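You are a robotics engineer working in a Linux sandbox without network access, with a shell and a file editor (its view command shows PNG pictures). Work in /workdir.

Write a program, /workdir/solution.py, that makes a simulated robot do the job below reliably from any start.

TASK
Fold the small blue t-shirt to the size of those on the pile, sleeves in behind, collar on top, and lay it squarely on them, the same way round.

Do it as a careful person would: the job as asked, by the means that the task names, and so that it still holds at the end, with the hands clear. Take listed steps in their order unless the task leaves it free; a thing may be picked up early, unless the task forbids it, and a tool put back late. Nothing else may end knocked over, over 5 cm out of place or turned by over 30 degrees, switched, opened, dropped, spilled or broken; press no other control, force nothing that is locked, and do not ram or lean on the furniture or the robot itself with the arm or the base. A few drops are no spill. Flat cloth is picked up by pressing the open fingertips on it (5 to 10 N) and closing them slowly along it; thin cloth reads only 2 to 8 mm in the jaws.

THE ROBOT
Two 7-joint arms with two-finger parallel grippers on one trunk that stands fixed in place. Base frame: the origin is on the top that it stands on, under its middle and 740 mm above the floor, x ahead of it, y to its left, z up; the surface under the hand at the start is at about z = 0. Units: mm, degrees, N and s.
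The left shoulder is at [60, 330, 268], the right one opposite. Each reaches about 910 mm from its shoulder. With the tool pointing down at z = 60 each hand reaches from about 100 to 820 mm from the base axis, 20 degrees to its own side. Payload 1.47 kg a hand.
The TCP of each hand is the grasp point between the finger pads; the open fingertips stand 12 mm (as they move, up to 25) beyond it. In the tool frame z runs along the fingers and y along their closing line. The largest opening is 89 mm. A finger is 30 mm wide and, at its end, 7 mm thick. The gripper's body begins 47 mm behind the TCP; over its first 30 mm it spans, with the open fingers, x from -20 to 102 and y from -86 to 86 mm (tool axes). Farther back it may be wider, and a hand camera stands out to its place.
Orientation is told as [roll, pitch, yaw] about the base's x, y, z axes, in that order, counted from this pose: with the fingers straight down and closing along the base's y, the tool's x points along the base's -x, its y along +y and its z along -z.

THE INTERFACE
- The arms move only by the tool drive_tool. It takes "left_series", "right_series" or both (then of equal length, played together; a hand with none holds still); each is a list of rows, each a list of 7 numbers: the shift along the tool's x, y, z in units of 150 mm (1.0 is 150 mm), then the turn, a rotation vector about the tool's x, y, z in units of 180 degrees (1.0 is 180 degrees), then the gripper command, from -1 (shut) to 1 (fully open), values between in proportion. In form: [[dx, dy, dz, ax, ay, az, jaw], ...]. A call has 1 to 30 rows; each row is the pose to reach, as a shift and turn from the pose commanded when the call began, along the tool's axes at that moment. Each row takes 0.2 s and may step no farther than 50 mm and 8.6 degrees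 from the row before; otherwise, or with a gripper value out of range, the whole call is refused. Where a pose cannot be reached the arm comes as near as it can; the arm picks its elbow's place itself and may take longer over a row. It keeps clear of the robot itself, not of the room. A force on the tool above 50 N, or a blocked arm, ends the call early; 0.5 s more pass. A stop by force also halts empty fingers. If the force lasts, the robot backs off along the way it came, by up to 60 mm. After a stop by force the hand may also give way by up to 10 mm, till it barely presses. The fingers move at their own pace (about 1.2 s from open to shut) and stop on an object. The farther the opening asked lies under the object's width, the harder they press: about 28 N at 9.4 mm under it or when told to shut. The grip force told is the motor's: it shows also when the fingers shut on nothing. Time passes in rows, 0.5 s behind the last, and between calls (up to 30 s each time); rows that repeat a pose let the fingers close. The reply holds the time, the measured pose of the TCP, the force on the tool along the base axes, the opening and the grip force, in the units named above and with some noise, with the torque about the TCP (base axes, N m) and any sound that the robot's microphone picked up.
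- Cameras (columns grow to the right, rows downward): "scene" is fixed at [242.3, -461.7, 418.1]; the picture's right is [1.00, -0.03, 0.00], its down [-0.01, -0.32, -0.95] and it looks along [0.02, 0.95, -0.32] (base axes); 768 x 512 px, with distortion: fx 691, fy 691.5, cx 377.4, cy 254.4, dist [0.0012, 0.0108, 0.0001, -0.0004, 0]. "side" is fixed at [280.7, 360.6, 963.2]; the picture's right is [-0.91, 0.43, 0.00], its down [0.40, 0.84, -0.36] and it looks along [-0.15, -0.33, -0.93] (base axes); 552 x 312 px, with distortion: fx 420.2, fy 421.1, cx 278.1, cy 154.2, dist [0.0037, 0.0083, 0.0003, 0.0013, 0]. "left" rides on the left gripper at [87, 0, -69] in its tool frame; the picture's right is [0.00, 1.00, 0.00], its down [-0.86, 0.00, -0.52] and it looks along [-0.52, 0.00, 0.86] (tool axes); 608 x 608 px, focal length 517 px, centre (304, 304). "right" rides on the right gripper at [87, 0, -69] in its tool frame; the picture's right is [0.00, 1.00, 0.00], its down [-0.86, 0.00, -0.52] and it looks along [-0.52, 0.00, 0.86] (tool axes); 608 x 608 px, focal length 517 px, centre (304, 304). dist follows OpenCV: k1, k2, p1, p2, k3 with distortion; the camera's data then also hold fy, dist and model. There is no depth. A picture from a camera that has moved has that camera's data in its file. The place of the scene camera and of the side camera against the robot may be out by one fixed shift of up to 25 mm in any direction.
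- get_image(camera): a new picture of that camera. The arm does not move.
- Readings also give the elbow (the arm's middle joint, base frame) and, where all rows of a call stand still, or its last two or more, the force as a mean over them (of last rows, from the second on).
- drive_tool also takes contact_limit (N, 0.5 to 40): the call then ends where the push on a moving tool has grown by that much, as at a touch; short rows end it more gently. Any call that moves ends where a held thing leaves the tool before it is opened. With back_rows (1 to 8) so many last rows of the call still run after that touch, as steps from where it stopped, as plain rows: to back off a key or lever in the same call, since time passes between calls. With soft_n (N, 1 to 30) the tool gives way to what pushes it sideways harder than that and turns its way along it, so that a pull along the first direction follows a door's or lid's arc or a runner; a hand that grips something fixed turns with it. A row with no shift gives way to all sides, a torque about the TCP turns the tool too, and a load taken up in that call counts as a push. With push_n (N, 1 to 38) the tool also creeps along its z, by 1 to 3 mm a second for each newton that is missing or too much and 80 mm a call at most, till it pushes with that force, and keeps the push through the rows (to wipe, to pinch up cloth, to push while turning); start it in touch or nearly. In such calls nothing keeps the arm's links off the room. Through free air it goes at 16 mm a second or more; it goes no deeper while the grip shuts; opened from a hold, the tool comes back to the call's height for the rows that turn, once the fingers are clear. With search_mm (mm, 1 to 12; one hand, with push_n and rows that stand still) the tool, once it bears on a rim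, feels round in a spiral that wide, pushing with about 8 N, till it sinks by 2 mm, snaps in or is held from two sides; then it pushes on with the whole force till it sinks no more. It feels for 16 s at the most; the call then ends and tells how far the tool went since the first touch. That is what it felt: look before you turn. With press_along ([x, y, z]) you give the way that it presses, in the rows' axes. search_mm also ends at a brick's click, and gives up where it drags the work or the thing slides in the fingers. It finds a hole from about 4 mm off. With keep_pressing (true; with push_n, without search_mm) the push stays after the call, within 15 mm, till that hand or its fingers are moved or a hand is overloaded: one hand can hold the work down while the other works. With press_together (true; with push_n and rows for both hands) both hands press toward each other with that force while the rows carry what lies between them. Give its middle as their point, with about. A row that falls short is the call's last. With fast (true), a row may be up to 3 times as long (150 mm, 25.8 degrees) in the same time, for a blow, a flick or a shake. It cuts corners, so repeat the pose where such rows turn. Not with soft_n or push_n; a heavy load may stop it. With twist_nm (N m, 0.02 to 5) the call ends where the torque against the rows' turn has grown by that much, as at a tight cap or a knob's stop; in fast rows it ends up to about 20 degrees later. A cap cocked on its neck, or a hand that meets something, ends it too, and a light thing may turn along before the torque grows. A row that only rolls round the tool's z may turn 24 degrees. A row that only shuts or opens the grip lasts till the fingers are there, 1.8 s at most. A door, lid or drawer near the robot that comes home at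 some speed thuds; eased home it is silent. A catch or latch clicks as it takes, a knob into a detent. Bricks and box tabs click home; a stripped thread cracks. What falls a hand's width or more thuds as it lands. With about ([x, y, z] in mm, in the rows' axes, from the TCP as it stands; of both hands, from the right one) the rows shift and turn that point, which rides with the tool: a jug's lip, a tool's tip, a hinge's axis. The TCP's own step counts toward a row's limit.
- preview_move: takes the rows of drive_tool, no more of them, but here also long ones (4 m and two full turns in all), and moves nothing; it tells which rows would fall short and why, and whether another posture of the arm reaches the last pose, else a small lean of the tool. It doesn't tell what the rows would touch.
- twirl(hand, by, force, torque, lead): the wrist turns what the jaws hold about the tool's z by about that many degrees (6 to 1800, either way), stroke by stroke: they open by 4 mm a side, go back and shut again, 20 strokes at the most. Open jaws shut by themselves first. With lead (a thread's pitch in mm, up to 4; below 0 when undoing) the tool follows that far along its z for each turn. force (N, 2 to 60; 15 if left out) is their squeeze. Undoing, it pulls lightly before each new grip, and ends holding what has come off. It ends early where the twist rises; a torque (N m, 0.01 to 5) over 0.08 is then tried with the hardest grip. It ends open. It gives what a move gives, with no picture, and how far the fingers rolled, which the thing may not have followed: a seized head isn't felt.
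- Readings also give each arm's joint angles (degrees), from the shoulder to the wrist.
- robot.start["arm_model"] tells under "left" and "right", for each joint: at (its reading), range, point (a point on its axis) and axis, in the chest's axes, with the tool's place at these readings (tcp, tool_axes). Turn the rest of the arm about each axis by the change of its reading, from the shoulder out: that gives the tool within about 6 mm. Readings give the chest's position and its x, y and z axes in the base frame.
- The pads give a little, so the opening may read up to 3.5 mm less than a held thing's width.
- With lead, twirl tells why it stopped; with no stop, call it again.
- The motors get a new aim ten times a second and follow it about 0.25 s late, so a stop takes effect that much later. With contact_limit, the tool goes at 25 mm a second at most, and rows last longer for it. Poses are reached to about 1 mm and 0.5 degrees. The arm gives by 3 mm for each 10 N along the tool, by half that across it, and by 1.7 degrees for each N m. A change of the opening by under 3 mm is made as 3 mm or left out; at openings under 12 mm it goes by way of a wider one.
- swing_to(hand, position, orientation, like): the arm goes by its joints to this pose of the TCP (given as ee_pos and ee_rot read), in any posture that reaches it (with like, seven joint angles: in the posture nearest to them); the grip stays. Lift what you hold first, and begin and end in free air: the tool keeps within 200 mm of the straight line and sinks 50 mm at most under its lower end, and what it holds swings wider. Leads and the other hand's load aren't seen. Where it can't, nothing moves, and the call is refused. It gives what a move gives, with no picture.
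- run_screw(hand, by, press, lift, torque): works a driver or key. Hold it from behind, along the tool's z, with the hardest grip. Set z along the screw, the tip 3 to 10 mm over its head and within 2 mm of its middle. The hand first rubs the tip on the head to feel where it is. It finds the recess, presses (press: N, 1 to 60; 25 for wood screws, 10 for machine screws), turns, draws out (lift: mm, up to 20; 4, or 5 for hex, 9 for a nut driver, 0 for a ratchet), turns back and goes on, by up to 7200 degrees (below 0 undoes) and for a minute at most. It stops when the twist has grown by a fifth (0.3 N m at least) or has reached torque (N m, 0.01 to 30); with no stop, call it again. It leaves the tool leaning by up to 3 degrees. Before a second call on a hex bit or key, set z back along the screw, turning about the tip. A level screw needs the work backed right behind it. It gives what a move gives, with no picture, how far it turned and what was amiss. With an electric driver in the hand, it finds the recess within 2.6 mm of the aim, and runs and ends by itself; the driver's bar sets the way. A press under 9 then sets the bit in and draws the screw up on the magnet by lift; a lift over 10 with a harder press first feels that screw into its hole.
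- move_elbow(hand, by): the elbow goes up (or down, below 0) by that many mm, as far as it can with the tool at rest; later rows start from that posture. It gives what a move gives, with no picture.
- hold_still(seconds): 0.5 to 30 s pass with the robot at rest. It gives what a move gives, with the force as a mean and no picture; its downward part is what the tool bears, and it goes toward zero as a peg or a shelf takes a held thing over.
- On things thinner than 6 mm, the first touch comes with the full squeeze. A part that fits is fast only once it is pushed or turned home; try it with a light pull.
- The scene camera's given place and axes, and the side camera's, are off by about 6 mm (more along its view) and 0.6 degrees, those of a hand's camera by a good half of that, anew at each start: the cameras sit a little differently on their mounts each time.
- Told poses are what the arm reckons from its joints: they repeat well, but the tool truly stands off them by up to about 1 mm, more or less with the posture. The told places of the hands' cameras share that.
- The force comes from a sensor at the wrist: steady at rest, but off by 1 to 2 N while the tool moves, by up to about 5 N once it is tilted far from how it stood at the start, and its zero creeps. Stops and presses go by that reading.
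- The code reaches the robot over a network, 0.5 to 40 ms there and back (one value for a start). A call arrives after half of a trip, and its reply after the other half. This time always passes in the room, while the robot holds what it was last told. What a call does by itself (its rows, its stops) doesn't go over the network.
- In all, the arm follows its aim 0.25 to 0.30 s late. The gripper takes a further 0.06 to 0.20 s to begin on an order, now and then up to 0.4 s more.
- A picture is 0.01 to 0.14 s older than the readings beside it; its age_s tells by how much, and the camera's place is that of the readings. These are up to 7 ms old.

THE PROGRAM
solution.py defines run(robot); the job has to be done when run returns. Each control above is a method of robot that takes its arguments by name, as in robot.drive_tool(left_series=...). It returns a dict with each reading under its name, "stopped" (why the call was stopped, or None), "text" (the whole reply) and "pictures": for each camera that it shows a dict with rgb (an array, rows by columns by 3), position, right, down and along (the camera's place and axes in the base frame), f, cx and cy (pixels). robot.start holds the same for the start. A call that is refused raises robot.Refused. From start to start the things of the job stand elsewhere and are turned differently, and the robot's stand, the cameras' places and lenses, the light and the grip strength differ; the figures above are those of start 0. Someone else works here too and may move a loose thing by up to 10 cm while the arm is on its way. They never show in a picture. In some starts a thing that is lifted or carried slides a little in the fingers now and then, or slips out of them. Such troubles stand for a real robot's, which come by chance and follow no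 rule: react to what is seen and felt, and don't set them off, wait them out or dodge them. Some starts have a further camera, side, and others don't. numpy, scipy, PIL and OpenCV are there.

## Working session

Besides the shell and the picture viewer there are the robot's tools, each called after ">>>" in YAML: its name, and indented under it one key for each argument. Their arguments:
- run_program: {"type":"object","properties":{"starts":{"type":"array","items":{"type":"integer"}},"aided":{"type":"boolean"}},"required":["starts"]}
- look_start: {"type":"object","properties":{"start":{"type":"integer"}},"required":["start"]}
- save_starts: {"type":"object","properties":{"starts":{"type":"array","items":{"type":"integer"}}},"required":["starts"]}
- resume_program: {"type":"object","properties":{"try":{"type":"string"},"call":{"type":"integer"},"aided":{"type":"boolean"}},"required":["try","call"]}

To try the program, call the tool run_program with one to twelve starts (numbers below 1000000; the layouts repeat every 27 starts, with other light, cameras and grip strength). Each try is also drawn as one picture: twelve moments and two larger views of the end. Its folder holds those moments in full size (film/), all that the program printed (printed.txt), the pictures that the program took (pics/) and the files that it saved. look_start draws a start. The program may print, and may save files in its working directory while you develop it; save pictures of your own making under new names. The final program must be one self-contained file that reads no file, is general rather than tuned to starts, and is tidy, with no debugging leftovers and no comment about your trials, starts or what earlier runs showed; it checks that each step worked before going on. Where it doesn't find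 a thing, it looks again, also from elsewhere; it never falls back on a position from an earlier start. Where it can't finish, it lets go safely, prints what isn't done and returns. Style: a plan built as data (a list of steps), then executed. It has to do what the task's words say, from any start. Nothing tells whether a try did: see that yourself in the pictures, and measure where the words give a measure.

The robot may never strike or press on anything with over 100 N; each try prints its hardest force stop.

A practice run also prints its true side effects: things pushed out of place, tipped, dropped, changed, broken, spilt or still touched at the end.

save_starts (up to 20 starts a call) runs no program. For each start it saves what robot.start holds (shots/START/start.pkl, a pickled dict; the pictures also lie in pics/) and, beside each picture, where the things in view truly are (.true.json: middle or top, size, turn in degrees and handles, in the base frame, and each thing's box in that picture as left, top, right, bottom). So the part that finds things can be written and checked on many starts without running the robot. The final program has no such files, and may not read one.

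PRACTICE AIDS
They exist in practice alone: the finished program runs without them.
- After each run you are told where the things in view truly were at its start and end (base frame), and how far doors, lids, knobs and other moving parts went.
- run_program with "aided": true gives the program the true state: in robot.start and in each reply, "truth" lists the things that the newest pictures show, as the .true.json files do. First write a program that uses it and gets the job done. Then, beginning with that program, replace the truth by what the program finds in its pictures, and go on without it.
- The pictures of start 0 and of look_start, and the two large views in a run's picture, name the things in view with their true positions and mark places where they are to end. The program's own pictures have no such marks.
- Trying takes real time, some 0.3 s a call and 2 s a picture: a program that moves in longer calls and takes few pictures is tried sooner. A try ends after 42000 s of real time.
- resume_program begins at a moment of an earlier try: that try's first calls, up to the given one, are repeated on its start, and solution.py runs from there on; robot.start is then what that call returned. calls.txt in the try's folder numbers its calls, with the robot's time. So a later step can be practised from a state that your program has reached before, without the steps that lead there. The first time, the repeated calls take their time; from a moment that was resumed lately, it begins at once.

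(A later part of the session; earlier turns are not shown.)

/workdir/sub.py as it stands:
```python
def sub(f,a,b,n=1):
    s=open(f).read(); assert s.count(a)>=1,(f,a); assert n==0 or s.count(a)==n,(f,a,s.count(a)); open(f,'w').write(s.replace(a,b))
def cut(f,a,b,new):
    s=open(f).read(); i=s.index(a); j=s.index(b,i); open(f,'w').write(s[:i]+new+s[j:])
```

```bash
cd /workdir && cat job.py
```

```text
HIGH, CLOSE = 680.0, 480.0
TIGHT, TOO_TIGHT = -12.0, -24.0
BRISKLY = {"step": 100, "turn": 22, "fast": True}
GENTLY = {"step": 36}
FEELING = {"step": 36, "contact_limit": 10.0}
PILE_GUESS = 55.0
ONE_LAYER, MOST_LAYERS, ALL_LAYERS = 1.0, 4.4, 5.25
TIME_LIMIT, TIME_TO_REDO = 850.0, 280.0
MOST_SETBACKS = 6


def backed(p, by):
    """The pose drawn back along the fingers."""
    return np.r_[p[:3] - by * axes_of(p)[:, 2], p[3:]]


class Pile:
    """A folded shirt's rectangle at the height of its top, with the frame at its collar."""

    def __init__(self, view, patch, height):
        self.height = height
        corners = cv2.boxPoints(cv2.minAreaRect(outline(patch).astype(np.float32))).astype(float)
        short, long = sorted((corners[1] - corners[0], corners[2] - corners[1]), key=norm)
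        self.width, self.length, self.middle = norm(short), norm(long), corners.mean(0)
        self.fullness = patch.sum() * CELL ** 2 / (self.width * self.length)
        pale = cv2.morphologyEx(view.logo(patch).astype(np.uint8), cv2.MORPH_CLOSE, disc(4))
        logo = patches(ndimage.binary_fill_holes(pale), 1200)
        self.print = logo[0] if logo else None
        self.logo = GRID[logo[0]].mean(0) if logo else None
        if logo and long @ (self.logo - self.middle) > 0:
            long = -long
        self.frame = Frame(self.middle + long / 2, heading(long))

    def corners(self, margin=0.0):
        u, v = self.width / 2 + margin, self.length + margin
        return self.frame.to_table([(u, -margin), (u, v), (-u, v), (-u, -margin)])

    def shade(self, view):
        """The cells that the pile covers in a view of the table."""
        foot = self.corners(9)
        top = view.eye[:2] + (foot - view.eye[:2]) * view.eye[2] / (view.eye[2] - self.height)
        return filled(cv2.convexHull(np.vstack([foot, top]).astype(np.float32))[:, 0])

    def fault(self, view, patch, shirt, slack):
        """What is wrong with a shirt that has been laid on the pile, or None; slack widens the limits by so many mm."""
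        profile, down, across = Profile(patch, self.frame), np.arange(44, self.length - 20, 4), np.arange(-64, 65, 4)
        edges = [profile.side(side, down) - self.width / 2 for side in (1, -1)] + [profile.bottom(across) - self.length]
        bulges = [edge - np.maximum(ndimage.grey_opening(edge, 23, mode="nearest"), 0) for edge in edges]
        wider = np.median(edges[0]) + np.median(edges[1])
        longer = np.median(edges[2]) - profile.top(across).min()
        print_at = self.frame.from_table(shirt.logo)
        u, v = np.moveaxis(self.frame.from_table(GRID) - print_at, -1, 0)
        chest = (depth_in(patch) > 20) & (depth_in(shirt.print) < -9) & (np.abs(u) < 68) & (v > -63) & (v < 47)
        creases = (view.creases() & chest).sum() * CELL ** 2
        beyond = overhang(patch, self.frame, self.width, self.length)
        astray = max(abs(print_at[0]) - 22, abs(print_at[1] - PRINT_DOWN + 9) - 28, beyond - 24)
        print('FINAL slack', slack, 'print', round(shirt.print.sum() / self.print.sum(), 2), 'at', print_at - (0, PRINT_DOWN), 'creases', creases, 'over', round(overhang(patch, self.frame, self.width, self.length), 1), [(round(np.median(e)), round(e.max())) for e in edges], 'wider', round(wider), 'longer', round(longer), 'bulges', [round(b.max()) for b in bulges])  #D
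        faults = {
            "the shirt is creased": shirt.print.sum() < (0.85 - 0.01 * slack) * self.print.sum() or creases > 450 + 20 * slack,
            "the shirt lies askew": astray > slack,
            "the shirt is too large": wider > 22 + slack or longer > 36 + slack,
            "a part of the shirt sticks out": max(bulge.max() for bulge in bulges) > 12 + slack / 2,
        }
        return next((fault for fault, found in faults.items() if found), None)


class Job:
    def __init__(self, robot):
        self.arms = Arms(robot)
        self.top = self.room = self.pile = self.frame = self.patch = self.packet = self.shirt_at = self.print_at = None
        self.seen_from = self.last_lay = self.expected = self.way_back = self.sides = None
        self.face_up = True
        self.on_pile = self.stacked = self.taut = False
        self.sites, self.misses, self.lays_undone = {}, 0, 0

    def time_left(self):
        return TIME_LIMIT - self.arms.reply["time_s"]

    # Moving

    def move(self, paths, **options):
        stopped = self.arms.go(paths, **options)
        if stopped:
            raise (Miss if "blocked" in stopped else Setback)(stopped)

    def route(self, goals):
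        """The way for the empty hands to their goals, one after the other or by their own sides if they would meet."""
        at = dict(self.arms.at)
        goals = {**at, **goals}
        ahead = {h: changed(p, xy=(max(p[0], 360), p[1]), z=max(p[2], 330)) for h, p in at.items()}
        routes = [[goals], *([{**at, h: goals[h]}, goals] for h in HANDS), [PARKED, goals]]
        routes += [[{**at, h: PARKED[h]}, PARKED, goals] for h in HANDS]
        routes += [[PARKED, {**PARKED, h: goals[h]}, goals] for h in HANDS]
        routes += [[ahead, {**ahead, h: PARKED[h]}, PARKED, goals] for h in HANDS]
        routes = [{h: [stop[h] for stop in route] for h in HANDS} for route in routes]
        tried = []
        for route in sorted(routes, key=lambda route: 2 * len(route["left"]) - min(self.spare(route), 12)):
            tried.append((self.arms.shortfall(route), route))
            if tried[-1][0] == 0:
                break
        return min(tried, key=lambda entry: entry[0])[1]

    def spare(self, route):
        """The least room that the arms have on a route."""
        stops = {h: [self.arms.at[h]] + route[h] for h in HANDS}
        poses = {h: np.vstack([np.linspace(a, b, 16)[1:-1] for a, b in zip(way, way[1:])]) for h, way in stops.items()}
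        return self.room.ease_of_both(poses).min()

    def follow(self, route):
        """Goes briskly where there is room, gently where it is tight, and feels its way where the arms may touch."""
        spare = self.spare(route)
        if spare <= 0: print('GENTLY', round(spare))  #D
        self.arms.go(route, **(BRISKLY if spare > 0 else GENTLY if spare > TIGHT else FEELING))

    def travel(self, route):
        self.follow(route)
        if max(norm(self.arms.position(h) - route[h][-1][:3]) for h in HANDS) > 15:
            raise Miss("the hands do not get where they should")

    def park(self):
        for _ in range(3):
            self.follow(self.route(PARKED))
            for hand in HANDS:
                self.arms.straighten(hand)
            if all(map(self.arms.parked, HANDS)):
                return
        raise Setback("the hands cannot be drawn back")

    def choose(self, ways, least=TOO_TIGHT):
        """The roomiest of the ways that the robot can follow: the route to its start and its paths, or None."""
        tried = []
        for spare, paths in ways:
            if spare < least or len(tried) == 4 or (tried and tried[-1][0] == 0):
                break
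            above = {h: changed(backed(path[0], 20), z=path[0][2] + 110, opening=JAWS) for h, path in paths.items()}
            route = self.route({**PARKED, **above})
            short = self.arms.shortfall({h: route[h] + paths.get(h, [])[:-1] for h in HANDS})
            print('FIT', round(spare), short, {h: np.round([p[0], p[-1]]).astype(int).tolist() for h, p in paths.items()})  #D
            tried.append((short, route, paths))
        best = min(tried, key=lambda entry: entry[0], default=(np.inf,))
        if best[0] >= 14: print('NOWAY', ways and round(ways[0][0]), best[0])  #D
        return best[1:] if best[0] < 14 else None

    def pinch(self, way, jaws=JAWS, thickness=4.0, force=6.0, least=ONE_LAYER):
        """Takes at least so many mm of cloth where the paths begin, and returns the rest of them.

        A hand that misses while the other holds tries again farther in."""
        if way is None:
            raise Setback("the arms have no room for the next move")
        route, paths = way
        jaws, force = jaws + 8 * min(self.misses, 2), min(force + self.misses, 9)
        grips = {h: changed(path[0], opening=0) for h, path in paths.items()}
        self.travel(route)
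        self.seen_from = None
        self.gather({h: [changed(backed(grip, thickness + 7), opening=jaws)] for h, grip in grips.items()}, thickness, force)
        self.way_back = [{h: changed(grip, z=self.arms.at[h][2] + 8) for h, grip in grips.items()}]
        for hand, grip in grips.items():
            if len(grips) == 2 and not self.holding([hand]) and self.holding([OTHER[hand]]):
                print('AGAIN', hand)  #D
                above = backed(changed(grip, xy=grip[:2] + 5 * unit(grips[OTHER[hand]][:2] - grip[:2])), thickness + 9)
                self.gather({hand: [above, changed(above, opening=jaws + 14)]}, thickness, min(force + 1, 9))
        if not self.holding(paths, least):
            self.misses += 1
            raise Miss("the fingers catch too little cloth")
        self.misses = 0
        return {h: path[1:] for h, path in paths.items()}

    def gather(self, approach, thickness, force):
        """Presses the parted fingertips on the cloth and shuts them along it."""
        self.move(approach, step=40)
        still = 4 + int(thickness // 20) * 8
        self.move({h: [self.arms.at[h]] * still + [changed(self.arms.at[h], opening=0)] for h in approach}, push_n=force)

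    def holding(self, hands, least=ONE_LAYER):
        return all(self.arms.opening(hand) >= least for hand in hands)

    def allow_for_grips(self, paths, usual, rate, own=0.7):
        """A grip that is thicker than usual has gathered more cloth: its path ends earlier, by rate for each mm.

        Of a difference between the hands only the share own counts; fingers that point on ahead take up a little cloth too."""
        onward = {h: unit(path[-1][:2] - path[-2][:2]) for h, path in paths.items()}
        taken = {h: own * rate * self.arms.opening(h) + 0.19 * path[-2][4:6] @ onward[h] for h, path in paths.items()}
        common = np.mean([rate * (self.arms.opening(h) - usual) - taken[h] for h in paths])
        eased = {}
        for hand, path in paths.items():
            back = np.clip(common + taken[hand], -12, 28) * onward[hand]
            eased[hand] = [changed(p, xy=p[:2] - min(i / (len(path) - 2), 1) * back) for i, p in enumerate(path)]
            print('GRIP', hand, self.arms.opening(hand), round(back @ onward[hand]))  #D
        return eased

    def carry(self, paths, step):
        """Carries the cloth along the paths and remembers the way."""
        self.move({h: [changed(p, opening=0) for p in path] for h, path in paths.items()}, step=step)
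        self.way_back += [dict(zip(paths, stop)) for stop in zip(*paths.values())]

    def apart(self, by, rise=0.0):
        """The hands' poses, so much farther from each other."""
        at = self.arms.at
        way = unit(at["left"][:2] - at["right"][:2])
        return {h: changed(at[h], xy=at[h][:2] + SIDE[h] * by / 2 * way, z=at[h][2] + rise) for h in HANDS}

    def draw_taut(self, widest):
        """Moves the hands apart until the cloth between them pulls; returns how far apart to keep the fingertips."""
        at = self.arms.at
        self.taut = True
        taut = self.arms.go(self.apart(max(widest - norm(at["left"][:2] - at["right"][:2]), 10)), step=10, contact_limit=2.0)
        left, right = (at[h][:3] + FINGERTIP * axes_of(at[h])[:, 2] for h in HANDS)
        return norm(left - right) - (8 if taut else 0)

    def put_down(self, paths, step):
        self.carry({h: path[:-1] for h, path in paths.items()}, step)
        self.release(paths)

    def release(self, paths):
        """Parts the fingers, brushes on to the paths' ends, rises and parks."""
        self.way_back = None
        self.arms.go({h: [path[-2], path[-1], changed(path[-1], z=path[-1][2] + 30), changed(path[-1], z=path[-1][2] + 110)]
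                      for h, path in paths.items()}, step=42)
        if self.taut:
            self.come_free()
        self.park()

    def come_free(self):
        """Taut cloth may stay hooked on the fingers: slackens it as far as there is room, and feels that the hands can part."""
        for rise in (30, 90, 90):
            slack = next((by for by in (50, 35, 20) if arms_apart(self.apart(-by, rise)) > 15), 0)
            self.arms.go(self.apart(-slack, rise), contact_limit=4.0)
            if not self.arms.go(self.apart(slack + 50), contact_limit=5.0):
                break
            print('HOOKED')  #D
        self.taut = False

    def let_go(self):
        """Takes what the hands hold back down to where they got it, opens them and parks them."""
        at, stops, self.way_back = self.arms.at, self.way_back, None
        if stops:
            self.arms.go({h: [changed(stop[h], opening=0) for stop in stops[::-1]] for h in stops[0]})
            self.arms.go({h: changed(at[h], opening=JAWS) for h in stops[0]})
        self.arms.go({h: changed(at[h], z=max(at[h][2] + 30, 200), opening=max(at[h][6], JAWS)) for h in HANDS})
        if self.taut:
            self.come_free()
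        if self.room:
            self.park()

    # Looking

    def look(self, xy, height):
        """A picture from straight above, by the hand of that side."""
        hand = "left" if xy[1] > 40 else "right"
        nearest, farthest = (300, 480) if height > CLOSE else (200, 600)
        x = np.clip(xy[0], nearest, min(farthest, self.room.wall - 110))
        self.travel(self.route({**PARKED, hand: eye([x, xy[1], height], 0, 0)}))
        return self.arms.picture(hand)

    def look_at_whole(self, xy, z):
        """A close view that shows the whole patch of cloth next to xy."""
        for height in (CLOSE, CLOSE, HIGH):
            view = View(self.look(xy, height), z)
            found = patches(view.cloth, 6000)
            if found:
                patch = min(found, key=lambda p: norm(GRID[p] - xy).min())
                middle = GRID[patch].mean(0)
                if view.whole(patch) and norm(middle - xy) < 45:
                    return view, patch
                xy = middle
        return None, None

    def find_shirt(self, height, z):
        """Looks for the shirt where it was last, then all over the table, until all of it has been seen."""
        if self.seen_from == height:
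            return
        views, xy, asked = [], self.shirt_at, height
        elsewhere = [(380, 10), (380, 300), (380, -280)]
        for _ in range(7):
            views.append(View(self.look(xy, height), z))
            seen = np.any([v.seen for v in views], axis=0)
            found = patches(merged(views, [v.cloth & ~self.pile.shade(v) for v in views]), 9000)
            if not found and not elsewhere:
                break
            if not found:
                xy, height = elsewhere.pop(0), HIGH
                continue
            self.patch = ndimage.binary_fill_holes(found[0])
            self.shirt_at = GRID[self.patch].mean(0)
< truncated lines 287-411 >
...ridge)]
        path += Frame(site, ridge - 90).path([(0, 0, z + 330), (0, 30, 40)], 90, brush=5)
        self.put_down(self.pinch(self.choose(self.room.ways(shared(path))), jaws=60, thickness=thickness), 40)
        self.shirt_at, self.last_lay, self.expected = site, None, None

    # The steps: each looks, and tells that it is done or else makes one more attempt

    def survey(self, attempt):
        shift = 60 * attempt
        wide = {"left": eye([380 + shift, 300, HIGH], 0, 0), "right": eye([380 + shift, -280, HIGH], 0, 0)}
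        halfway = {h: changed(at, xy=wide[h][:2] + [40, 0], z=420, spin=0.6 * at[3]) for h, at in self.arms.at.items()}
        self.move({h: [halfway[h], wide[h]] for h in HANDS}, step=90, turn=20, fast=True)
        views = [View(self.arms.picture(hand), 0) for hand in HANDS]
        self.move({"left": eye([380, 10 + shift, HIGH], 0, 0), "right": PARKED["right"]}, step=100, fast=True)
        views.append(View(self.arms.picture("left"), 0))
        cloth = np.any([v.cloth for v in views], axis=0) & np.all([v.cloth | ~v.seen for v in views], axis=0)
        found = sorted(patches(cloth, 3000), key=lambda p: GRID[p].mean(0)[1])
        if not found:
            return False
        self.top = bare_top(views, cloth)
        self.room = Room(self.top, cloth, 70.0)
        pile = next(filter(None, (self.find_pile(GRID[patch].mean(0)) for patch in found)), None)
        if pile is None:
            self.park()
            return False
        self.take_pile(pile)
        print('PILE', self.pile.middle, self.pile.frame.angle, self.pile.width, self.pile.length, self.pile.height, self.pile.fullness, 'wall', self.room.wall)  #D
        loose = patches(cloth & ~filled(pile.corners(20)), 3000)
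        self.shirt_at = GRID[loose[0] if loose else self.top].mean(0)
        return True

    def take_pile(self, pile):
        self.pile, self.room = pile, Room(self.top, filled(pile.corners(7)), pile.height + 12)

    def clear_pile(self, attempt):
        """Takes the shirt off the pile if it has come to lie badly there."""
        if not self.on_pile:
            return True
        if self.misses < 2:
            self.move_to_site(self.pile.middle, self.pile.height + 8, 35)
        self.on_pile = self.stacked = False
        self.lays_undone += 1
        self.take_pile(self.find_pile(self.pile.middle) or self.pile)
        return True

    def spread(self, attempt):
        """Lifts the shirt by two ends and lays it out, until it lies flat and face down where it can be folded."""
        self.find_shirt(HIGH if self.last_lay else CLOSE, 5.0)
        match, share = best_match(self.patch, self.expected, self.print_at)
        self.frame, misfit = lying_open(self.patch, match)
        if self.print_at is not None or misfit < 2:
            self.face_up = self.print_at is not None
        profile = Profile(self.patch, self.frame)
        sleeves = min(profile.side(side, np.arange(50, 216, 2.0)).max() for side in (1, -1)) - HALF_WIDTH
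        print('STATE', self.patch.sum() * 4, round(share, 2), 'up' if self.face_up else 'down', self.print_at is not None, self.frame.origin, round(self.frame.angle), 'misfit', round(misfit, 2), 'sleeves', sleeves)  #D
        if misfit < 1 and not self.face_up and (sleeves > 14 or attempt > 3):
            merits = {side: side_merit(self.room, self.frame, side) for side in (1, -1)}
            print('MERIT', round(hem_merit(self.room, self.frame)), merits, np.array(folding_merit(self.room, self.frame)))  #D
            if min(merits.values()) > -5 - attempt and hem_merit(self.room, self.frame) > TOO_TIGHT + 4:
                self.sides, self.last_lay = sorted(merits, key=lambda side: min(merits[side], 15)), None
                return True
        if self.time_left() < 0:
            raise Setback("the time is up")
        ring = outline(self.patch)
        stuck = self.misses >= 3 or (attempt % 6 == 5 and misfit > 2 and share < 0.45 + 0.02 * attempt)
        edges = [] if stuck else self.edges_to_lift(ring, match if share > 0.42 else None)
        laid = any(self.lay_out_by_edge(*edge, face_up) for face_up in (False, True) for edge in edges)
        if not laid and not self.lay_out_by_tips(ring):
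            self.move_to_site(self.shirt_at, 0, 35)
        return False

    def draw_sleeves(self, attempt):
        """Takes the cuffs and draws the sleeves out flat."""
        self.find_shirt(HIGH, 5.0)
        self.frame = lying_open(self.patch, self.frame)[0]
        profile = Profile(self.patch, self.frame)
        cuffs = {side: profile.cuff(side) for side in (1, -1)}
        self.report(); print('CUFFS', cuffs)  #D
        if attempt == 2 or min(cuff[0] for cuff in cuffs.values()) > CUFF[0] - (55 if attempt else 16):
            return True
        way = self.choose(self.room.ways(shared(*(cuff_path(self.frame, side, cuff) for side, cuff in cuffs.items()))), TIGHT)
        if way:
            paths = self.pinch(way)
            self.carry({hand: path[:1] for hand, path in paths.items()}, 20)
            self.arms.go({hand: changed(path[1], opening=0) for hand, path in paths.items()}, step=5, contact_limit=1.0)
            early = {hand: self.arms.at[hand][:2] - path[1][:2] for hand, path in paths.items()}
            self.release({hand: [changed(p, xy=p[:2] + early[hand]) for p in path[1:]] for hand, path in paths.items()})
        return False

    def fold_side(self, attempt, rank):
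        """Turns the sleeve and the hem's corner over together, or one after the other where the arms are in each other's way.

        The side with less room goes first, and is folded in farther since the other one presses it outward."""
        profile, side, crease = self.find_edges(), self.sides[rank], self.pile.width / 2 + (-6, 2)[rank]
        hem = profile.bottom(side * (profile.side(side, 370) - 25))
        cuff, corner = profile.cuff(side), np.array([profile.side(side, hem - 30), hem])
        self.report(); print('SIDE', side, 'crease', round(crease), 'cuff', cuff, 'corner', corner)  #D
        sleeve_out, corner_out = cuff[0] > self.pile.width / 2 + 39, corner[0] > self.pile.width / 2 + 15
        if not sleeve_out and not corner_out:
            off = profile.side(side, np.arange(70, 231, 10)) - self.pile.width / 2
            if np.abs(off).max() > 27 or profile.bottom(0) < LENGTH - 60:
                raise Setback("the side is not folded straight")
            return True
        sleeves, corners = side_paths(self.frame, side, crease, cuff, corner)
        if not corner_out:
            sleeves = side_paths(self.frame, side, crease - 14, cuff, corner)[0]
        choices = [(pair, TIGHT) for pair in product(sleeves, corners[:2]) if sleeve_out and corner_out and not attempt]
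        alone = side_paths(self.frame, side, crease, cuff, corner, slack=15 * sleeve_out)[1] if corner_out else sleeves
        choices += [([path], least) for least in (0, TIGHT, TOO_TIGHT) for path in alone]
        way = next(filter(None, (self.choose(self.room.ways(shared(*paths)), least) for paths, least in choices)), None)
        self.shirt_at = self.frame.to_table((0, 230))
        self.put_down(self.allow_for_grips(self.pinch(way), 3.0, 14), 30)
        return False

    def fold_hem(self, attempt):
        """Both hands take the hem up to the shoulders."""
        profile = self.find_edges()
        if profile.bottom(0) < 0.75 * LENGTH:
            self.find_packet()
            return True
        left, right = (profile.side(side, profile.bottom(0) - 30) for side in (1, -1))
        middle, half = (left - right) / 2, max(left + right - 54, HEM_SPACING) / 2
        self.report()  #D
        grips = [(u, profile.bottom(u)) for u in (middle + half, middle - half)]

        def ways(pull):
            paths = hem_paths(self.frame.shifted((0, -pull)), grips, self.pile.length - 6, profile.middle() - middle)
            return self.room.ways([paths], leans=MORE_LEANS)
        pull = max(PULLS, key=lambda pull: min(ways(pull)[0][0], 18) - PULLS[pull]) if attempt < 2 else 0
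        print('PULL', pull, {pull: round(ways(pull)[0][0]) for pull in PULLS})  #D
        way = None if pull else self.choose(ways(0), TIGHT - 6)
        if way is None:
            self.draw_forward(profile.top(0), pull or 30)
        else:
            self.shirt_at = self.frame.to_table((0, 112))
            self.put_down(self.allow_for_grips(self.pinch(way, thickness=10, force=8), 2.8, 14), 36)
        return False

    def draw_forward(self, neck, pull):
        """Draws the shirt along by its collar, to make room at the hem."""
        path = self.frame.path([(0, neck + INSET + v, z) for v, z in ((0, 0), (-6, 12), (10 - pull, 10))], 90, brush=6)
        self.put_down(self.pinch(self.choose(self.room.ways(shared(path), leans=MORE_LEANS))), 20)
        self.frame = self.frame.shifted((0, -pull))

    def turn_round(self, attempt):
        """Turns the packet on the table so that, laid over, it has its collar where those on the pile have theirs."""
        self.find_packet()
        angle = self.pile.frame.angle + 180
        if abs(wrap(self.frame.angle - angle)) < 50:
            return True
        for path, expected in self.packet.turns(self.room, angle)[:4]:
            print('TURN', expected.origin, expected.angle)  #D
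            way = self.choose(self.room.ways(shared(path)), TIGHT)
            if way:
                paths = self.pinch(way, jaws=FOLD_JAWS, thickness=14, force=8)
                self.frame = expected
                self.put_down(paths, 36)
                return False
        raise Setback("there is no room to turn the shirt")

    def way_to_pile(self):
        """The way for both hands, upright if they can; where one cannot follow to the end, they stop short of the place."""
        ways = []
        for short, slants in product((0, 15, 30, 50, 85, 125), ((0, 0), (20, 0), (0, 20), (40, 0), (0, 40))):
            price = 0.6 * short + 0.15 * sum(slants)
            if all(way[0] < 5 - price for way in ways) or len(ways) < 3:
                share = {h: self.packet.transfer(self.pile, h, slant, short) for h, slant in zip(HANDS, slants)}
                fits = self.room.ways([share], leans=MORE_LEANS, twisting=0.4)
                ways += [(min(spare, 5) - price, paths) for spare, paths in fits if spare > TIGHT - 3]
                print('WAY', short, slants, round(fits[0][0] - price))  #D
        return self.choose(sorted(ways, key=lambda way: -way[0]), -np.inf)

    def stack(self, attempt):
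        """Both hands lift the packet by its fold and lay it over onto the pile; layers that they do not hold would unfold."""
        if self.stacked:
            return True
        self.find_packet()
        self.take_pile(self.find_pile(self.pile.middle) or self.pile)
        self.packet.bite += 4 * min(self.misses, 2)
        least = (ALL_LAYERS, MOST_LAYERS, ONE_LAYER)[min(attempt, 2)]
        paths = self.pinch(self.way_to_pile(), jaws=FOLD_JAWS, thickness=14, force=8, least=least)
        paths = self.allow_for_grips(paths, 7.1, 5.3, own=0.4)
        for first, last, step in ((0, 2, 36), (2, 3, 36), (3, -1, 30)):
            try:
                self.carry({h: path[first:last] for h, path in paths.items()}, step)
                if last == 3:
                    self.move({hand: [self.arms.at[hand]] * 2 for hand in paths})
                    self.arms.picture('scene')  #D
            finally:
                self.on_pile = first > 0 and not any(self.holding([hand]) for hand in paths)
            if last > 0 and not self.holding(paths):
                raise Setback("the folded shirt has slipped out of the fingers")
        self.on_pile = self.stacked = True
        self.release(paths)
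        return False

    def settle(self, attempt):
        """Draws the shirt by its fold into its place if it lies short of that, and checks how it lies."""
        pile = self.pile
        view, patch = self.look_at_whole(pile.middle, pile.height + 25)
        self.arms.picture('scene')  #D
        shirt = None if view is None else Pile(view, patch, pile.height + 25)
        if shirt is None or shirt.logo is None:
            raise Setback("the shirt's print does not show on the pile")
        offset = pile.frame.from_table(shirt.logo) - (0, PRINT_DOWN)
        print('OFF', offset)  #D
        if offset[1] > -37 or attempt == 2:
            fault = pile.fault(view, patch, shirt, 2 * self.lays_undone if self.time_left() > TIME_TO_REDO else 4)
            if fault:
                raise Setback(fault)
            self.park()
            return True
        grip, z = self.packet.length + offset[1] - 3, pile.height + 12
        pull = max(0.9 * (-offset[1] - 35), 8)
        path = pile.frame.path([(0, grip, z), (0, grip + 6, z + 12), (0, grip + pull, z + 14)], 90)
        way = self.choose(self.room.ways(shared(path), leans=MORE_LEANS, twisting=0.4))
        self.put_down(self.pinch(way, jaws=FOLD_JAWS, thickness=20, force=8), 24)
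        return False


# What to do, by which step with which arguments, and how many attempts it is given.
PLAN = [
    ("find the shirt and the pile", Job.survey, (), 3),
    ("keep the pile clear", Job.clear_pile, (), 4),
    ("spread the shirt out face down", Job.spread, (), 14),
    ("draw the sleeves out", Job.draw_sleeves, (), 3),
    ("fold one side and its sleeve in", Job.fold_side, (0,), 6),
    ("fold the other side and its sleeve in", Job.fold_side, (1,), 6),
    ("fold the hem up", Job.fold_hem, (), 5),
    ("turn the folded shirt round", Job.turn_round, (), 4),
    ("lay the shirt on the pile", Job.stack, (), 6),
    ("draw it into place", Job.settle, (), 3),
]
BEGIN_AGAIN = 1


def complete(job, step, arguments, attempts):
    for attempt in range(attempts):
        try:
            if step(job, attempt, *arguments):
                return
        except Miss as miss:
            print('MISS', miss)  #D
            print(f"Trying again: {miss}.")
            job.let_go()
    raise Setback("it does not work out")


def run(robot):
    job, at, setbacks = Job(robot), 0, 0
    while at < len(PLAN):
        name, step, arguments, attempts = PLAN[at]
        print('STEP', name)  #D
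        try:
            complete(job, step, arguments, attempts)
            at += 1
        except Exception as trouble:
            print('SETBACK', name, trouble, traceback.format_exc() if not isinstance(trouble, Setback) else '')  #D
            print(f"Could not {name}: {trouble}.")
            setbacks += 1
            try:
                job.let_go()
            except (Setback, robot.Refused) as more:
                print(f"The hands could not be parked: {more}.")
            if at < BEGIN_AGAIN or setbacks > MOST_SETBACKS or job.time_left() < (TIME_TO_REDO if job.on_pile else 0):
                print("Not done: " + "; ".join(entry[0] for entry in PLAN[at:]) + ".")
                return
            at = BEGIN_AGAIN
    print("The shirt lies folded on the pile.")
```

```bash
cd /workdir && sed -n 283,415p job.py
```

```text
                xy, height = elsewhere.pop(0), HIGH
                continue
            self.patch = ndimage.binary_fill_holes(found[0])
            self.shirt_at = GRID[self.patch].mean(0)
            cut = (depth_in(self.patch) > -5) & ~seen
            if not cut.any() or len(views) > 3:
                pale = merged(views, [v.logo(self.patch & v.cloth) for v in views])
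                self.print_at = GRID[pale].mean(0) if pale.sum() * CELL ** 2 > 250 else None
                self.seen_from = asked
                return
            xy, height = (GRID[cut].mean(0) + self.shirt_at) / 2, HIGH
        raise Setback("the shirt is not to be seen")

    def find_pile(self, xy):
        """The pile next to xy, or None. The first time, its height is measured by how its print shifts between two views."""
        z = self.pile.height if self.pile else PILE_GUESS
        view, patch = self.look_at_whole(xy, z)
        pile = view and Pile(view, patch, z)
        if pile is None or pile.fullness < 0.85 or pile.logo is None:
            return None
        if self.pile:
            return pile
        for shift in (110, 70):
            aside = View(self.look(view.eye[:2] + (0, -shift if -80 < view.eye[1] <= 40 else shift), CLOSE), z)
            again = [Pile(aside, part, z).logo for part in patches(aside.cloth, 6000)]
            shifts = [logo - pile.logo for logo in again if logo is not None and norm(logo - pile.logo) < 35]
            if shifts:
                base = aside.eye[:2] - view.eye[:2]
                height = view.eye[2] - (view.eye[2] - z) / (1 - shifts[0] @ base / (base @ base))
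                view = View(view.picture, height)
                return Pile(view, min(patches(view.cloth, 6000), key=lambda part: norm(GRID[part] - pile.middle).min()), height)
        return None

    def find_edges(self):
        """Fits the frame to the sides that still lie open, or else to those that are folded in at the chest."""
        self.find_shirt(HIGH, 5.0)
        profile, v = Profile(self.patch, self.frame), np.arange(230, 400, 10)
        lying = {side: HALF_WIDTH for side in (1, -1) if np.median(profile.side(side, v)) > HALF_WIDTH - 16}
        folded = {side: None for side in (1, -1) if profile.side(side, 130) < HALF_WIDTH - 25}
        if lying or folded:
            self.frame = settled(self.patch, self.frame, lying or folded, (230, 400) if lying else (60, 230))
        return Profile(self.patch, self.frame)

    def find_packet(self):
        self.shirt_at = self.frame.to_table((0, 112))
        self.find_shirt(CLOSE, 12.0)
        middle, _, angle = cv2.minAreaRect(outline(self.patch).astype(np.float32))
        frame = Frame(middle, self.frame.angle + wrap(4 * (angle - self.frame.angle)) / 4).shifted((0, -110))
        self.packet = packet = Packet(self.patch, squared(self.patch, frame))
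        self.frame = packet.frame
        self.report(); print('PACKET', packet.width, packet.length, round(packet.fullness, 2), round(packet.overhang, 1))  #D
        wider, longer = packet.width - self.pile.width, packet.length - self.pile.length
        if not (-20 < wider < 27 and -20 < longer < 30) or packet.fullness < 0.87 or packet.overhang > 16:
            raise Setback("the folded shirt is out of shape")

    # Spreading out

    def site(self, angle):
        """The best place for folding with the collar pointing about that way."""
        if angle not in self.sites:
            self.sites[angle] = self.room.site(FOOTPRINT, lambda f: site_merit(self.room, f), angle, self.shirt_at)
            site = self.sites[angle]; print('SITE', site.origin, round(site.angle), np.array(site_merit(self.room, site)))  #D
        return self.sites[angle]

    def edges_to_lift(self, ring, match):
        """The edges that the shirt may be lifted by, the most promising first, each with whether it is the hem."""
        def held(edge):
            return self.last_lay is not None and self.last_lay.held(edge)
        edges = [((a, b), True) for _, a, b in straight_edges(ring)
                 if not held((a, b)) and (match is None or match.from_table((a + b) / 2)[1] > LENGTH - 70)][:1]
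        if match:
            ends = [(*nearest_corners(ring, match, HALF_SHAPE[-1]), True), (*nearest_corners(ring, match, SHOULDER), False)]
            edges += [(edge, is_hem) for edge, _, is_hem in sorted(ends, key=lambda end: end[1] + 90 * held(end[0]))]
        elif self.last_lay:
            edges.append((end_corners(ring, -self.last_lay.frame.axes[1]), True))
        return [(edge, is_hem) for edge, is_hem in edges if norm(edge[0] - edge[1]) > 165]

    def lay_out_by_edge(self, edge, is_hem, face_up):
        """Takes the hem or the shoulders by their corners and lays the shirt out with that face showing."""
        grips = edge_grips(self.patch, *edge)
        wearers = grips[::-1] if self.face_up == is_hem else grips
        for angle, hands in [(0, wearers[::-1] if is_hem else wearers)] if face_up else [(0, wearers), (180, wearers[::-1])]:
            if hands[0][1] - hands[1][1] < -120:
                continue
            lay = Lay(self.site(angle), by_hem=is_hem or face_up)
            print('HEM' if is_hem else 'SHOULDERS', angle, face_up, *edge)  #D
            way = self.choose(lay.ways(self.room, *hands))
            if way:
                self.lay_out(lay, self.pinch(way), 2 * HALF_WIDTH + (10 if is_hem else 60))
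                self.face_up, self.expected = face_up, lay.frame.angle + (0 if is_hem else 180)
                return True
        return False

    def lay_out_by_tips(self, ring):
        """Takes two tips that lie well apart."""
        def merit(pair):
            return -abs(norm(pair[0][0] - pair[1][0]) - 320) - 0.3 * (pair[0][2] + pair[1][2])
        lay = Lay(self.site(0))
        pairs = sorted(combinations(tips(ring, widest=160), 2), key=merit, reverse=True)
        for pair in pairs[self.misses // 2:]:
            grips = sorted((pose(place + 20 * inward, 0, heading(inward)) for place, inward, _ in pair), key=lambda p: -p[1])
            print('TIPS', pair[0][0], pair[1][0])  #D
            way = self.choose(lay.ways(self.room, *grips), TIGHT - 6)
            if way:
                self.lay_out(lay, self.pinch(way, jaws=50, thickness=8), 400)
                self.face_up, self.expected = True, None
                return True
        return False

    def lay_out(self, lay, paths, widest):
        """Lifts the pinched shirt, draws it taut and lays it out."""
        self.carry({hand: path[:3] for hand, path in paths.items()}, 48)
        width = self.draw_taut(widest) if self.holding(HANDS) else HEM_GRIP
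        spins = {h: self.arms.at[h][3] for h in HANDS}
        spare, paths = self.room.fit(lay.paths(width), spins, pinch=False)
        while spare < 0 and width > HEM_GRIP + 10:
            width -= 20
            spare, paths = self.room.fit(lay.paths(width), spins, pinch=False)
        print('LAY', 0, round(width), spare)  #D
        if spare < TOO_TIGHT:
            raise Setback("there is no room to lay the shirt out")
        self.shirt_at, self.last_lay = lay.frame.to_table((0, 235)), lay
        self.put_down(paths, 48)

    def move_to_site(self, xy, z, thickness):
        """One hand lifts the shirt at one place and puts it down where there is room."""
        site = self.site(0).to_table((0, 180))
        ridge = heading(site - xy) + 90
        path = [pose(xy, z, ridge), pose(xy, z + 330, ridge)]
        path += Frame(site, ridge - 90).path([(0, 0, z + 330), (0, 30, 40)], 90, brush=5)
        self.put_down(self.pinch(self.choose(self.room.ways(shared(path))), jaws=60, thickness=thickness), 40)
        self.shirt_at, self.last_lay, self.expected = site, None, None
```

```bash
cd /workdir && cat plan.py && cat tmp/fake.py tmp/t5.py && cat sub.py
```

```text
# An arm is a chain of balls: column, upper arm, forearm, wrist, gripper, camera and fingers.

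COLUMN = np.array([[0.0, 0.0, -210.0], [0.0, 0.0, -110.0], [0.0, 0.0, 0.0]])
HAND_BALLS = np.array([[0, 0, -247], [0, 0, -170], [0, 0, -100], [0, 40, -60], [0, -40, -60], [80, 0, -75], [0, 0, 0]], float)
RADII = np.array([62, 55, 72, 65, 65, 65, 55, 50, 52, 48, 45, 45, 30, 30, 28, 22], float)
MAST = np.array([[0.0, 0.0, 40.0], [0.0, 0.0, 110.0], [-40.0, 0.0, 250.0], [-60.0, 0.0, 400.0]])
TRUNK = np.vstack([BASES["left"] + COLUMN, BASES["right"] + COLUMN, MAST])
TRUNK_RADII = np.array([78, 72, 72] * 2 + [55] * 4, float)
FINGERTIP = 24.0
AMPLE = 25.0
JAWS, PARTED, BRUSH = 42.0, 30.0, 36.0
LEANS = np.vstack([[0, 0]] + [size * toward(np.arange(0, 360, 45)) for size in (13, 27, 42)])
MORE_LEANS = np.vstack([[0, 0]] + [size * toward(np.arange(0, 360, 30)) for size in (10, 20, 31, 43, 55, 67, 78)])


def arm_balls(hand, poses):
    """Middles of the balls, and the distance from the shoulder to the wrist."""
    axes, shoulder = axes_of(poses), BASES[hand]
    lower = poses[..., None, :3] + HAND_BALLS @ np.swapaxes(axes, -1, -2)
    z, reach = axes[..., 2], lower[..., 0, :] - shoulder
    reach = reach - 76 * unit(reach - z * (reach * z).sum(-1, keepdims=True))
    span, line = norm(reach), unit(reach)
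    along = np.clip((span ** 2 + 298 ** 2 - 351 ** 2) / (2 * span + 1e-6), -297, 297)[..., None]
    elbow = along * line + np.sqrt(298 ** 2 - along ** 2) * unit([0, 0, 1] - line * line[..., 2:])
    links = [elbow * t for t in (0.35, 0.7, 1)] + [elbow + (reach - elbow) * t for t in (0.33, 0.66, 1)]
    column = np.broadcast_to(COLUMN, lower.shape[:-2] + COLUMN.shape)
    return np.concatenate([shoulder + column, shoulder + np.stack(links, -2), lower], -2), span


def gap(a, a_radii, b, b_radii):
    squared = (a * a).sum(-1)[..., None] + (b * b).sum(-1)[..., None, :] - 2 * a @ np.swapaxes(b, -1, -2)
    return (np.sqrt(np.maximum(squared, 0)) - a_radii[:, None] - b_radii).min((-1, -2))


def arms_apart(poses):
    """The room between the two arms."""
    left, right = (arm_balls(hand, poses[hand])[0] for hand in HANDS)
    return gap(left, RADII, right, RADII)


def shared(*paths):
    """The ways of sharing one or two paths out to the hands."""
    return [dict(zip(hands, paths)) for hands in permutations(HANDS, len(paths))]


class Room:
    """Where the table top is free, and how well the arms fit over it."""

    def __init__(self, top, pile, pile_height):
        rows = np.flatnonzero(top.sum(1) > 100)
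        self.wall = GRID[rows[-1], 0, 0] + 10
        self.on_top, self.free = depth_in(top), depth_in(top & ~pile)
        self.off_pile, self.pile_height = -depth_in(pile), pile_height
        self.clear_of_tall = depth_in(top | (GRID[..., 0] < self.wall - 170)) + 10

    def ease(self, hand, poses):
        """Room to spare for one arm, in mm, and its balls."""
        balls, span = arm_balls(hand, poses)
        lower, radii = balls[..., 8:, :], RADII[8:]
        xy, z = lower[..., :2], lower[..., 2]
        things = [np.maximum(sample(self.free, xy) + 8, z - 55), np.maximum(sample(self.clear_of_tall, xy), z - 220),
                  self.wall - 10 - lower[..., 0], np.maximum(sample(self.off_pile, xy), z - self.pile_height) - 6]
        fingers = poses[..., None, :3] + (poses[..., 6, None, None] / 2 + 7) * axes_of(poses)[..., None, :, 1] * [[1], [-1]]
        beside = np.maximum(sample(self.on_top, fingers[..., :2]), fingers[..., 2] - 65) - 13
        limits = [636 - span, 0.4 * (span - 140), 3 * (np.min(things, axis=0) - radii).min(-1), 3 * beside.min(-1),
                  3 * (z - radii - 15)[..., :-1].min(-1), gap(lower, radii, TRUNK, TRUNK_RADII)]
        return np.min(limits, axis=0), balls

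    def ease_of_both(self, poses):
        (left, left_balls), (right, right_balls) = (self.ease(hand, poses[hand]) for hand in HANDS)
        return np.minimum(np.minimum(left, right), gap(left_balls, RADII, right_balls, RADII))

    def ease_along(self, paths):
        """The least room to spare on the way through these poses."""
        poses = {h: np.vstack([np.linspace(a, b, 8) for a, b in zip(path, path[1:])]) for h, path in paths.items()}
        return (self.ease_of_both(poses) if len(poses) == 2 else self.ease(*next(iter(poses.items())))[0]).min()

    def windings(self, hand, paths):
        """The spins that a hand may begin its path with, half a turn apart; the one that suits wrist and camera comes first."""
        path = np.array(paths[hand])
        out = bearing(hand, path)

        def trouble(spins):
            camera = path[:, :2] + 90 * toward(spins)
            crowded = max(150 - norm(camera[:, None] - TRUNK[[0, 3, 6], :2]).min(), camera[:, 0].max() + 60 - self.wall, 0)
            if len(paths) == 2:
                crowded += max(300 - norm(camera - np.array(paths[OTHER[hand]])[:, :2]).min(), 0) / 3
            return max(np.abs(spins - out).max() - 160, 0) + 0.3 * crowded + 0.02 * np.abs(spins - out).max()
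        either = [min((path[:, 3] + 360 * k + half for k in range(-2, 3)), key=trouble) for half in (0, 180)]
        return [spins[0] for spins in sorted(either, key=trouble)]

    def fit(self, paths, spins=None, pinch=True, leans=LEANS, twisting=0.0):
        """Turns paths of the fingertips into paths of the hands, leaned as far as they need to be.

        At a pinch, the first point, both fingers have to stand level; twisting is the price of a degree of lean along the
        pinched fold at the end. Returns the room to spare and the paths."""
        options, ease, balls, strain = {}, {}, {}, 0
        for hand, path in paths.items():
            path = np.array(path)
            first = spins[hand] if spins else self.windings(hand, paths)[0]
            wanted, out = path[:, 3] + 180 * np.round((first - path[0, 3]) / 180), bearing(hand, path)
            path[:, 3] = np.clip(wanted, out - 162, out + 162)
            strain = max(strain, np.abs(wanted - path[:, 3]).max())
            poses = np.repeat(path[:, None], len(leans), 1)
            poses[..., 4:6] += leans
            if pinch:
                poses[0, :, 4:6] = path[0, 4:6] + np.linspace(-30, 30, len(leans))[:, None] * toward(path[0, 3])
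                poses[0, :, 6] = JAWS
            axes = axes_of(poses)
            poses[..., :3] -= FINGERTIP * axes[..., 2]
            poses[..., 2] += 15 * np.abs(axes[..., 2, 0]) + (7 + poses[..., 6] / 2) * np.abs(axes[..., 2, 1])
            options[hand] = poses
            ease[hand], balls[hand] = self.ease(hand, poses)
        cost = {h: 0.25 * norm(options[h][..., 4:6] - np.array(paths[h])[:, None, 4:6]) for h in paths}
        for hand in paths:
            cost[hand][0] *= 2 if pinch else 1
            cost[hand][-2:] += twisting * np.abs(leans @ toward(paths[hand][-1][3]))
        if len(paths) == 2:
            spare = np.minimum(np.minimum(ease["left"][:, :, None], ease["right"][:, None]),
                               gap(balls["left"][:, :, None], RADII, balls["right"][:, None], RADII))
            merit = np.minimum(spare, AMPLE) - cost["left"][:, :, None] - cost["right"][:, None]
            picks = dict(zip(HANDS, np.divmod(merit.reshape(len(merit), -1).argmax(1), len(leans))))
        else:
            (hand,) = paths
            merit = np.minimum(ease[hand], AMPLE) - cost[hand]
            picks = {hand: merit.argmax(1)}
        fitted = {h: [poses[i] for poses, i in zip(options[h], picks[h])] for h in paths}
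        worst = min(merit.reshape(len(merit), -1).max(1).min(), self.ease_along(fitted) + 8)
        crossing = max(r[1] - l[1] for l, r in zip(paths["left"], paths["right"])) if len(paths) == 2 else 0
        return worst - max(strain - 10, 0) - 0.2 * max(crossing - 100, 0), fitted

    def best_fit(self, *paths):
        """Fits one or two fingertip paths to the hands that they suit better."""
        return max((self.fit(share) for share in shared(*paths)), key=lambda fitted: fitted[0])

    def ways(self, shares, **options):
        """All fits of these shares of the work, with each hand turned either way round; the roomiest comes first."""
        ways = []
        for paths in shares:
            windings = {hand: self.windings(hand, paths) for hand in paths}
            for picks in product((0, 1), repeat=len(paths)):
                spare, fitted = self.fit(paths, {h: windings[h][pick] for h, pick in zip(paths, picks)}, **options)
                ways.append((spare - 3 * sum(picks), fitted))
        return sorted(ways, key=lambda way: -way[0])

    def site(self, footprint, merit, angle, near):
        """The frame, turned about by angle and not far from near, where the footprint lies free and merit(frame) is best."""
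        centres, middle = np.array(list(product(range(120, 740, 30), range(-420, 560, 30))), float), footprint.mean(0)

        def framed(q):
            return Frame(q[:2], q[2]).shifted(-middle)

        def worth(q):
            parts = np.r_[min(sample(self.free, framed(q).to_table(footprint)).min() + 10, AMPLE), merit(framed(q))]
            return parts.min() + 0.3 * parts.mean() - 0.06 * abs(q[2] - angle) - 0.03 * max(norm(q[:2] - near) - 250, 0)

        ranked, scatter = [], np.random.default_rng(0)
        for turn in angle + np.arange(-60, 61, 12):
            spread = centres[:, None] + Frame((0, 0), turn).to_table(footprint - middle)
            far = np.max([norm(centres - BASES[hand][:2]) for hand in HANDS], axis=0)
            crowded = np.maximum(135 - norm(spread[:, :, None] - TRUNK[[0, 3, 6], :2]).min((1, 2)), 0)
            rough = np.minimum(sample(self.free, spread).min(1), AMPLE) - 0.5 * crowded - 0.15 * np.abs(far - 480)
            seeds = []
            for centre in centres[np.argsort(-rough)[:100]]:
                if len(seeds) < 9 and all(norm(centre - seed[:2]) > 55 for seed in seeds):
                    seeds.append(np.r_[centre, turn])
            ranked += [(worth(seed), seed) for seed in seeds]
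        for kept, trials, size in ((20, 10, 20), (40, 10, 24), (16, 24, 12), (6, 36, 7), (2, 36, 4)):
            ranked.sort(key=lambda entry: -entry[0])
            for i, _ in product(range(kept), range(trials)):
                if max(entry[0] for entry in ranked) < 22:
                    q = ranked[i][1] + size * scatter.normal(size=3) * [1, 1, 0.3]
                    ranked[i] = max(ranked[i], (worth(q), q), key=lambda entry: entry[0])
        return framed(max(ranked, key=lambda entry: entry[0])[1])


class Frame:
    """Axes on the table: u across a shirt, to the left, and v down from its collar, which points along angle."""

    def __init__(self, origin, angle):
        self.origin, self.angle = np.asarray(origin, float), float(angle)
        self.axes = np.array([toward(self.angle + 90), -toward(self.angle)])

    def to_table(self, uv):
        return self.origin + np.asarray(uv, float) @ self.axes

    def from_table(self, xy):
        return (np.asarray(xy, float) - self.origin) @ self.axes.T

    def turned_about(self, uv, angle):
        pivot = self.to_table(uv)
        return Frame(pivot + turned(self.origin - pivot, angle), self.angle + angle)

    def shifted(self, uv):
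        return Frame(self.to_table(uv), self.angle)

    def path(self, points, ridge, brush=BRUSH):
        """Fingertip path through (u, v, z) points; ridge is the way of the pinched fold, from the collar's.

        Letting go takes one more point: the parted fingers brush on over the edge that they held."""
        points = np.array(points, float)
        path = [pose(self.to_table(p[:2]), p[2], self.angle + ridge) for p in points]
        if brush:
            path[-1][6] = PARTED
            path.append(changed(path[-1], xy=path[-1][:2] + brush * unit(path[-1][:2] - path[-2][:2])))
        return path
"""Offline dry run with a drawn shirt that follows the steps."""
import os,sys,time; sys.path.insert(0,'/workdir')
exec(open('/workdir/tmp/p1.py').read().split("if __name__")[0])
os.chdir('/workdir/tmp')
from fake import Fake
exec(open('/workdir/solution.py').read())
J={}
_init=Job.__init__
def init(self,r): _init(self,r); J['j']=self; J['stage']=0
Job.__init__=init
_pd=Job.put_down
def pd(self,*a):
    f=sys._getframe(1); n=f.f_code.co_name; _pd(self,*a); k=J['stage']
    if n=='lay_out': J['lay']=f.f_locals['lay']; J['stage']=min(k+1,2)
    if n=='fold_side': J['stage']=3+f.f_locals['rank']; J['first']=self.sides[0]
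    if n in('fold_hem','turn_round'): J['stage']=5; J['packet']=self.frame
    if n=='stack': J['stage']=7
Job.put_down=pd
src=pickle.load(open('/workdir/runs/007_start24/v_003_run_left.pkl','rb')); sv=View(src,8); heap=outline(min(patches(sv.cloth,9000),key=lambda p:norm(GRID[p].mean(0)-[325,50])))-[325,50]
s1=pickle.load(open('/workdir/runs/007_start24/v_015_look_left.pkl','rb')); laid=Frame((260+417,113),0).from_table(outline(patches(View(s1,5).cloth,9000)[0]))
def draw(st):
    room,pf,T=truth_room(st); w=WALL.get(st,782); yb=YB[st]; c=np.array(T['own_corners'])[:,:2]; ang=heading(np.array(T['neck'][:2])-T['centre'][:2])-80.5
    def pics(s,P,h):
        im=np.full((608,608,3),(190,165,115),np.uint8)
        def poly(pts,z,col): cv2.fillPoly(im,[np.clip(project(P,np.c_[pts,np.full(len(pts),z)]),-3000,3000).astype(np.int32)],col)
        poly(rect((w-306,yb),250,200,0),30,(120,90,40)); poly(rect((w,0),20,3000,0),0,(20,20,20)); poly(rect((w-61,yb+10),100,160,0),0,(250,250,250))
        B=(55,70,110); k=J["stage"]; f=J["lay"].frame if k else None; f=J['packet'] if k==5 else f
        circ=np.array([0,143])+32*toward(np.arange(0,360,20))
        for z in(0,30,62): poly(pf.to_table([(94,0),(94,229),(-94,229),(-94,0)]),z,B)
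        poly(pf.to_table(circ),62,(220,220,215))
        if k==0: poly(turned(heap,ang)+T['centre'][:2],8,B)
        elif k==1: poly(f.to_table(laid),4,B)
        elif k<6:
            S=resample(SHAPE,4)
            if k>=3: S[:,0]=np.minimum(S[:,0],90-12*S[:,1]/445)
            if k>=4: S[:,0]=np.maximum(S[:,0],-90+12*S[:,1]/445)
            if k>=3: S[:,0]*=J['first']
            if k>=5: S[:,1]=np.minimum(S[:,1],215)
            poly(f.to_table(S),4,B)
        return im
    return pics
for st in map(int,sys.argv[1:]):
    F=Fake(st,draw(st)); t=time.time(); _LOG=open(f'log{st}.txt','w'); VAR.clear(); VARIANTS.clear(); VAR.update(eval(os.environ.get("V","{}"))); run(F); _LOG.flush()
    L=open(f'log{st}.txt').read().split('\n'); builtins.print(st,f"cpu {time.time()-t:.0f} sim {F.st['time_s']:.0f}",' '.join(l.split()[0][:1]+':'+(l.split()[-1][:5] if l[:3]=='LAY' else l[8:] if l[:4]=='SETB' else l.split()[1]) for l in L if l[:4] in('LAY ','FIT ','SETB','NOWA','CRAS','FINA')),[l for l in L if l[:4]=='SITE'])cat: tmp/fake.py: No such file or directory
```

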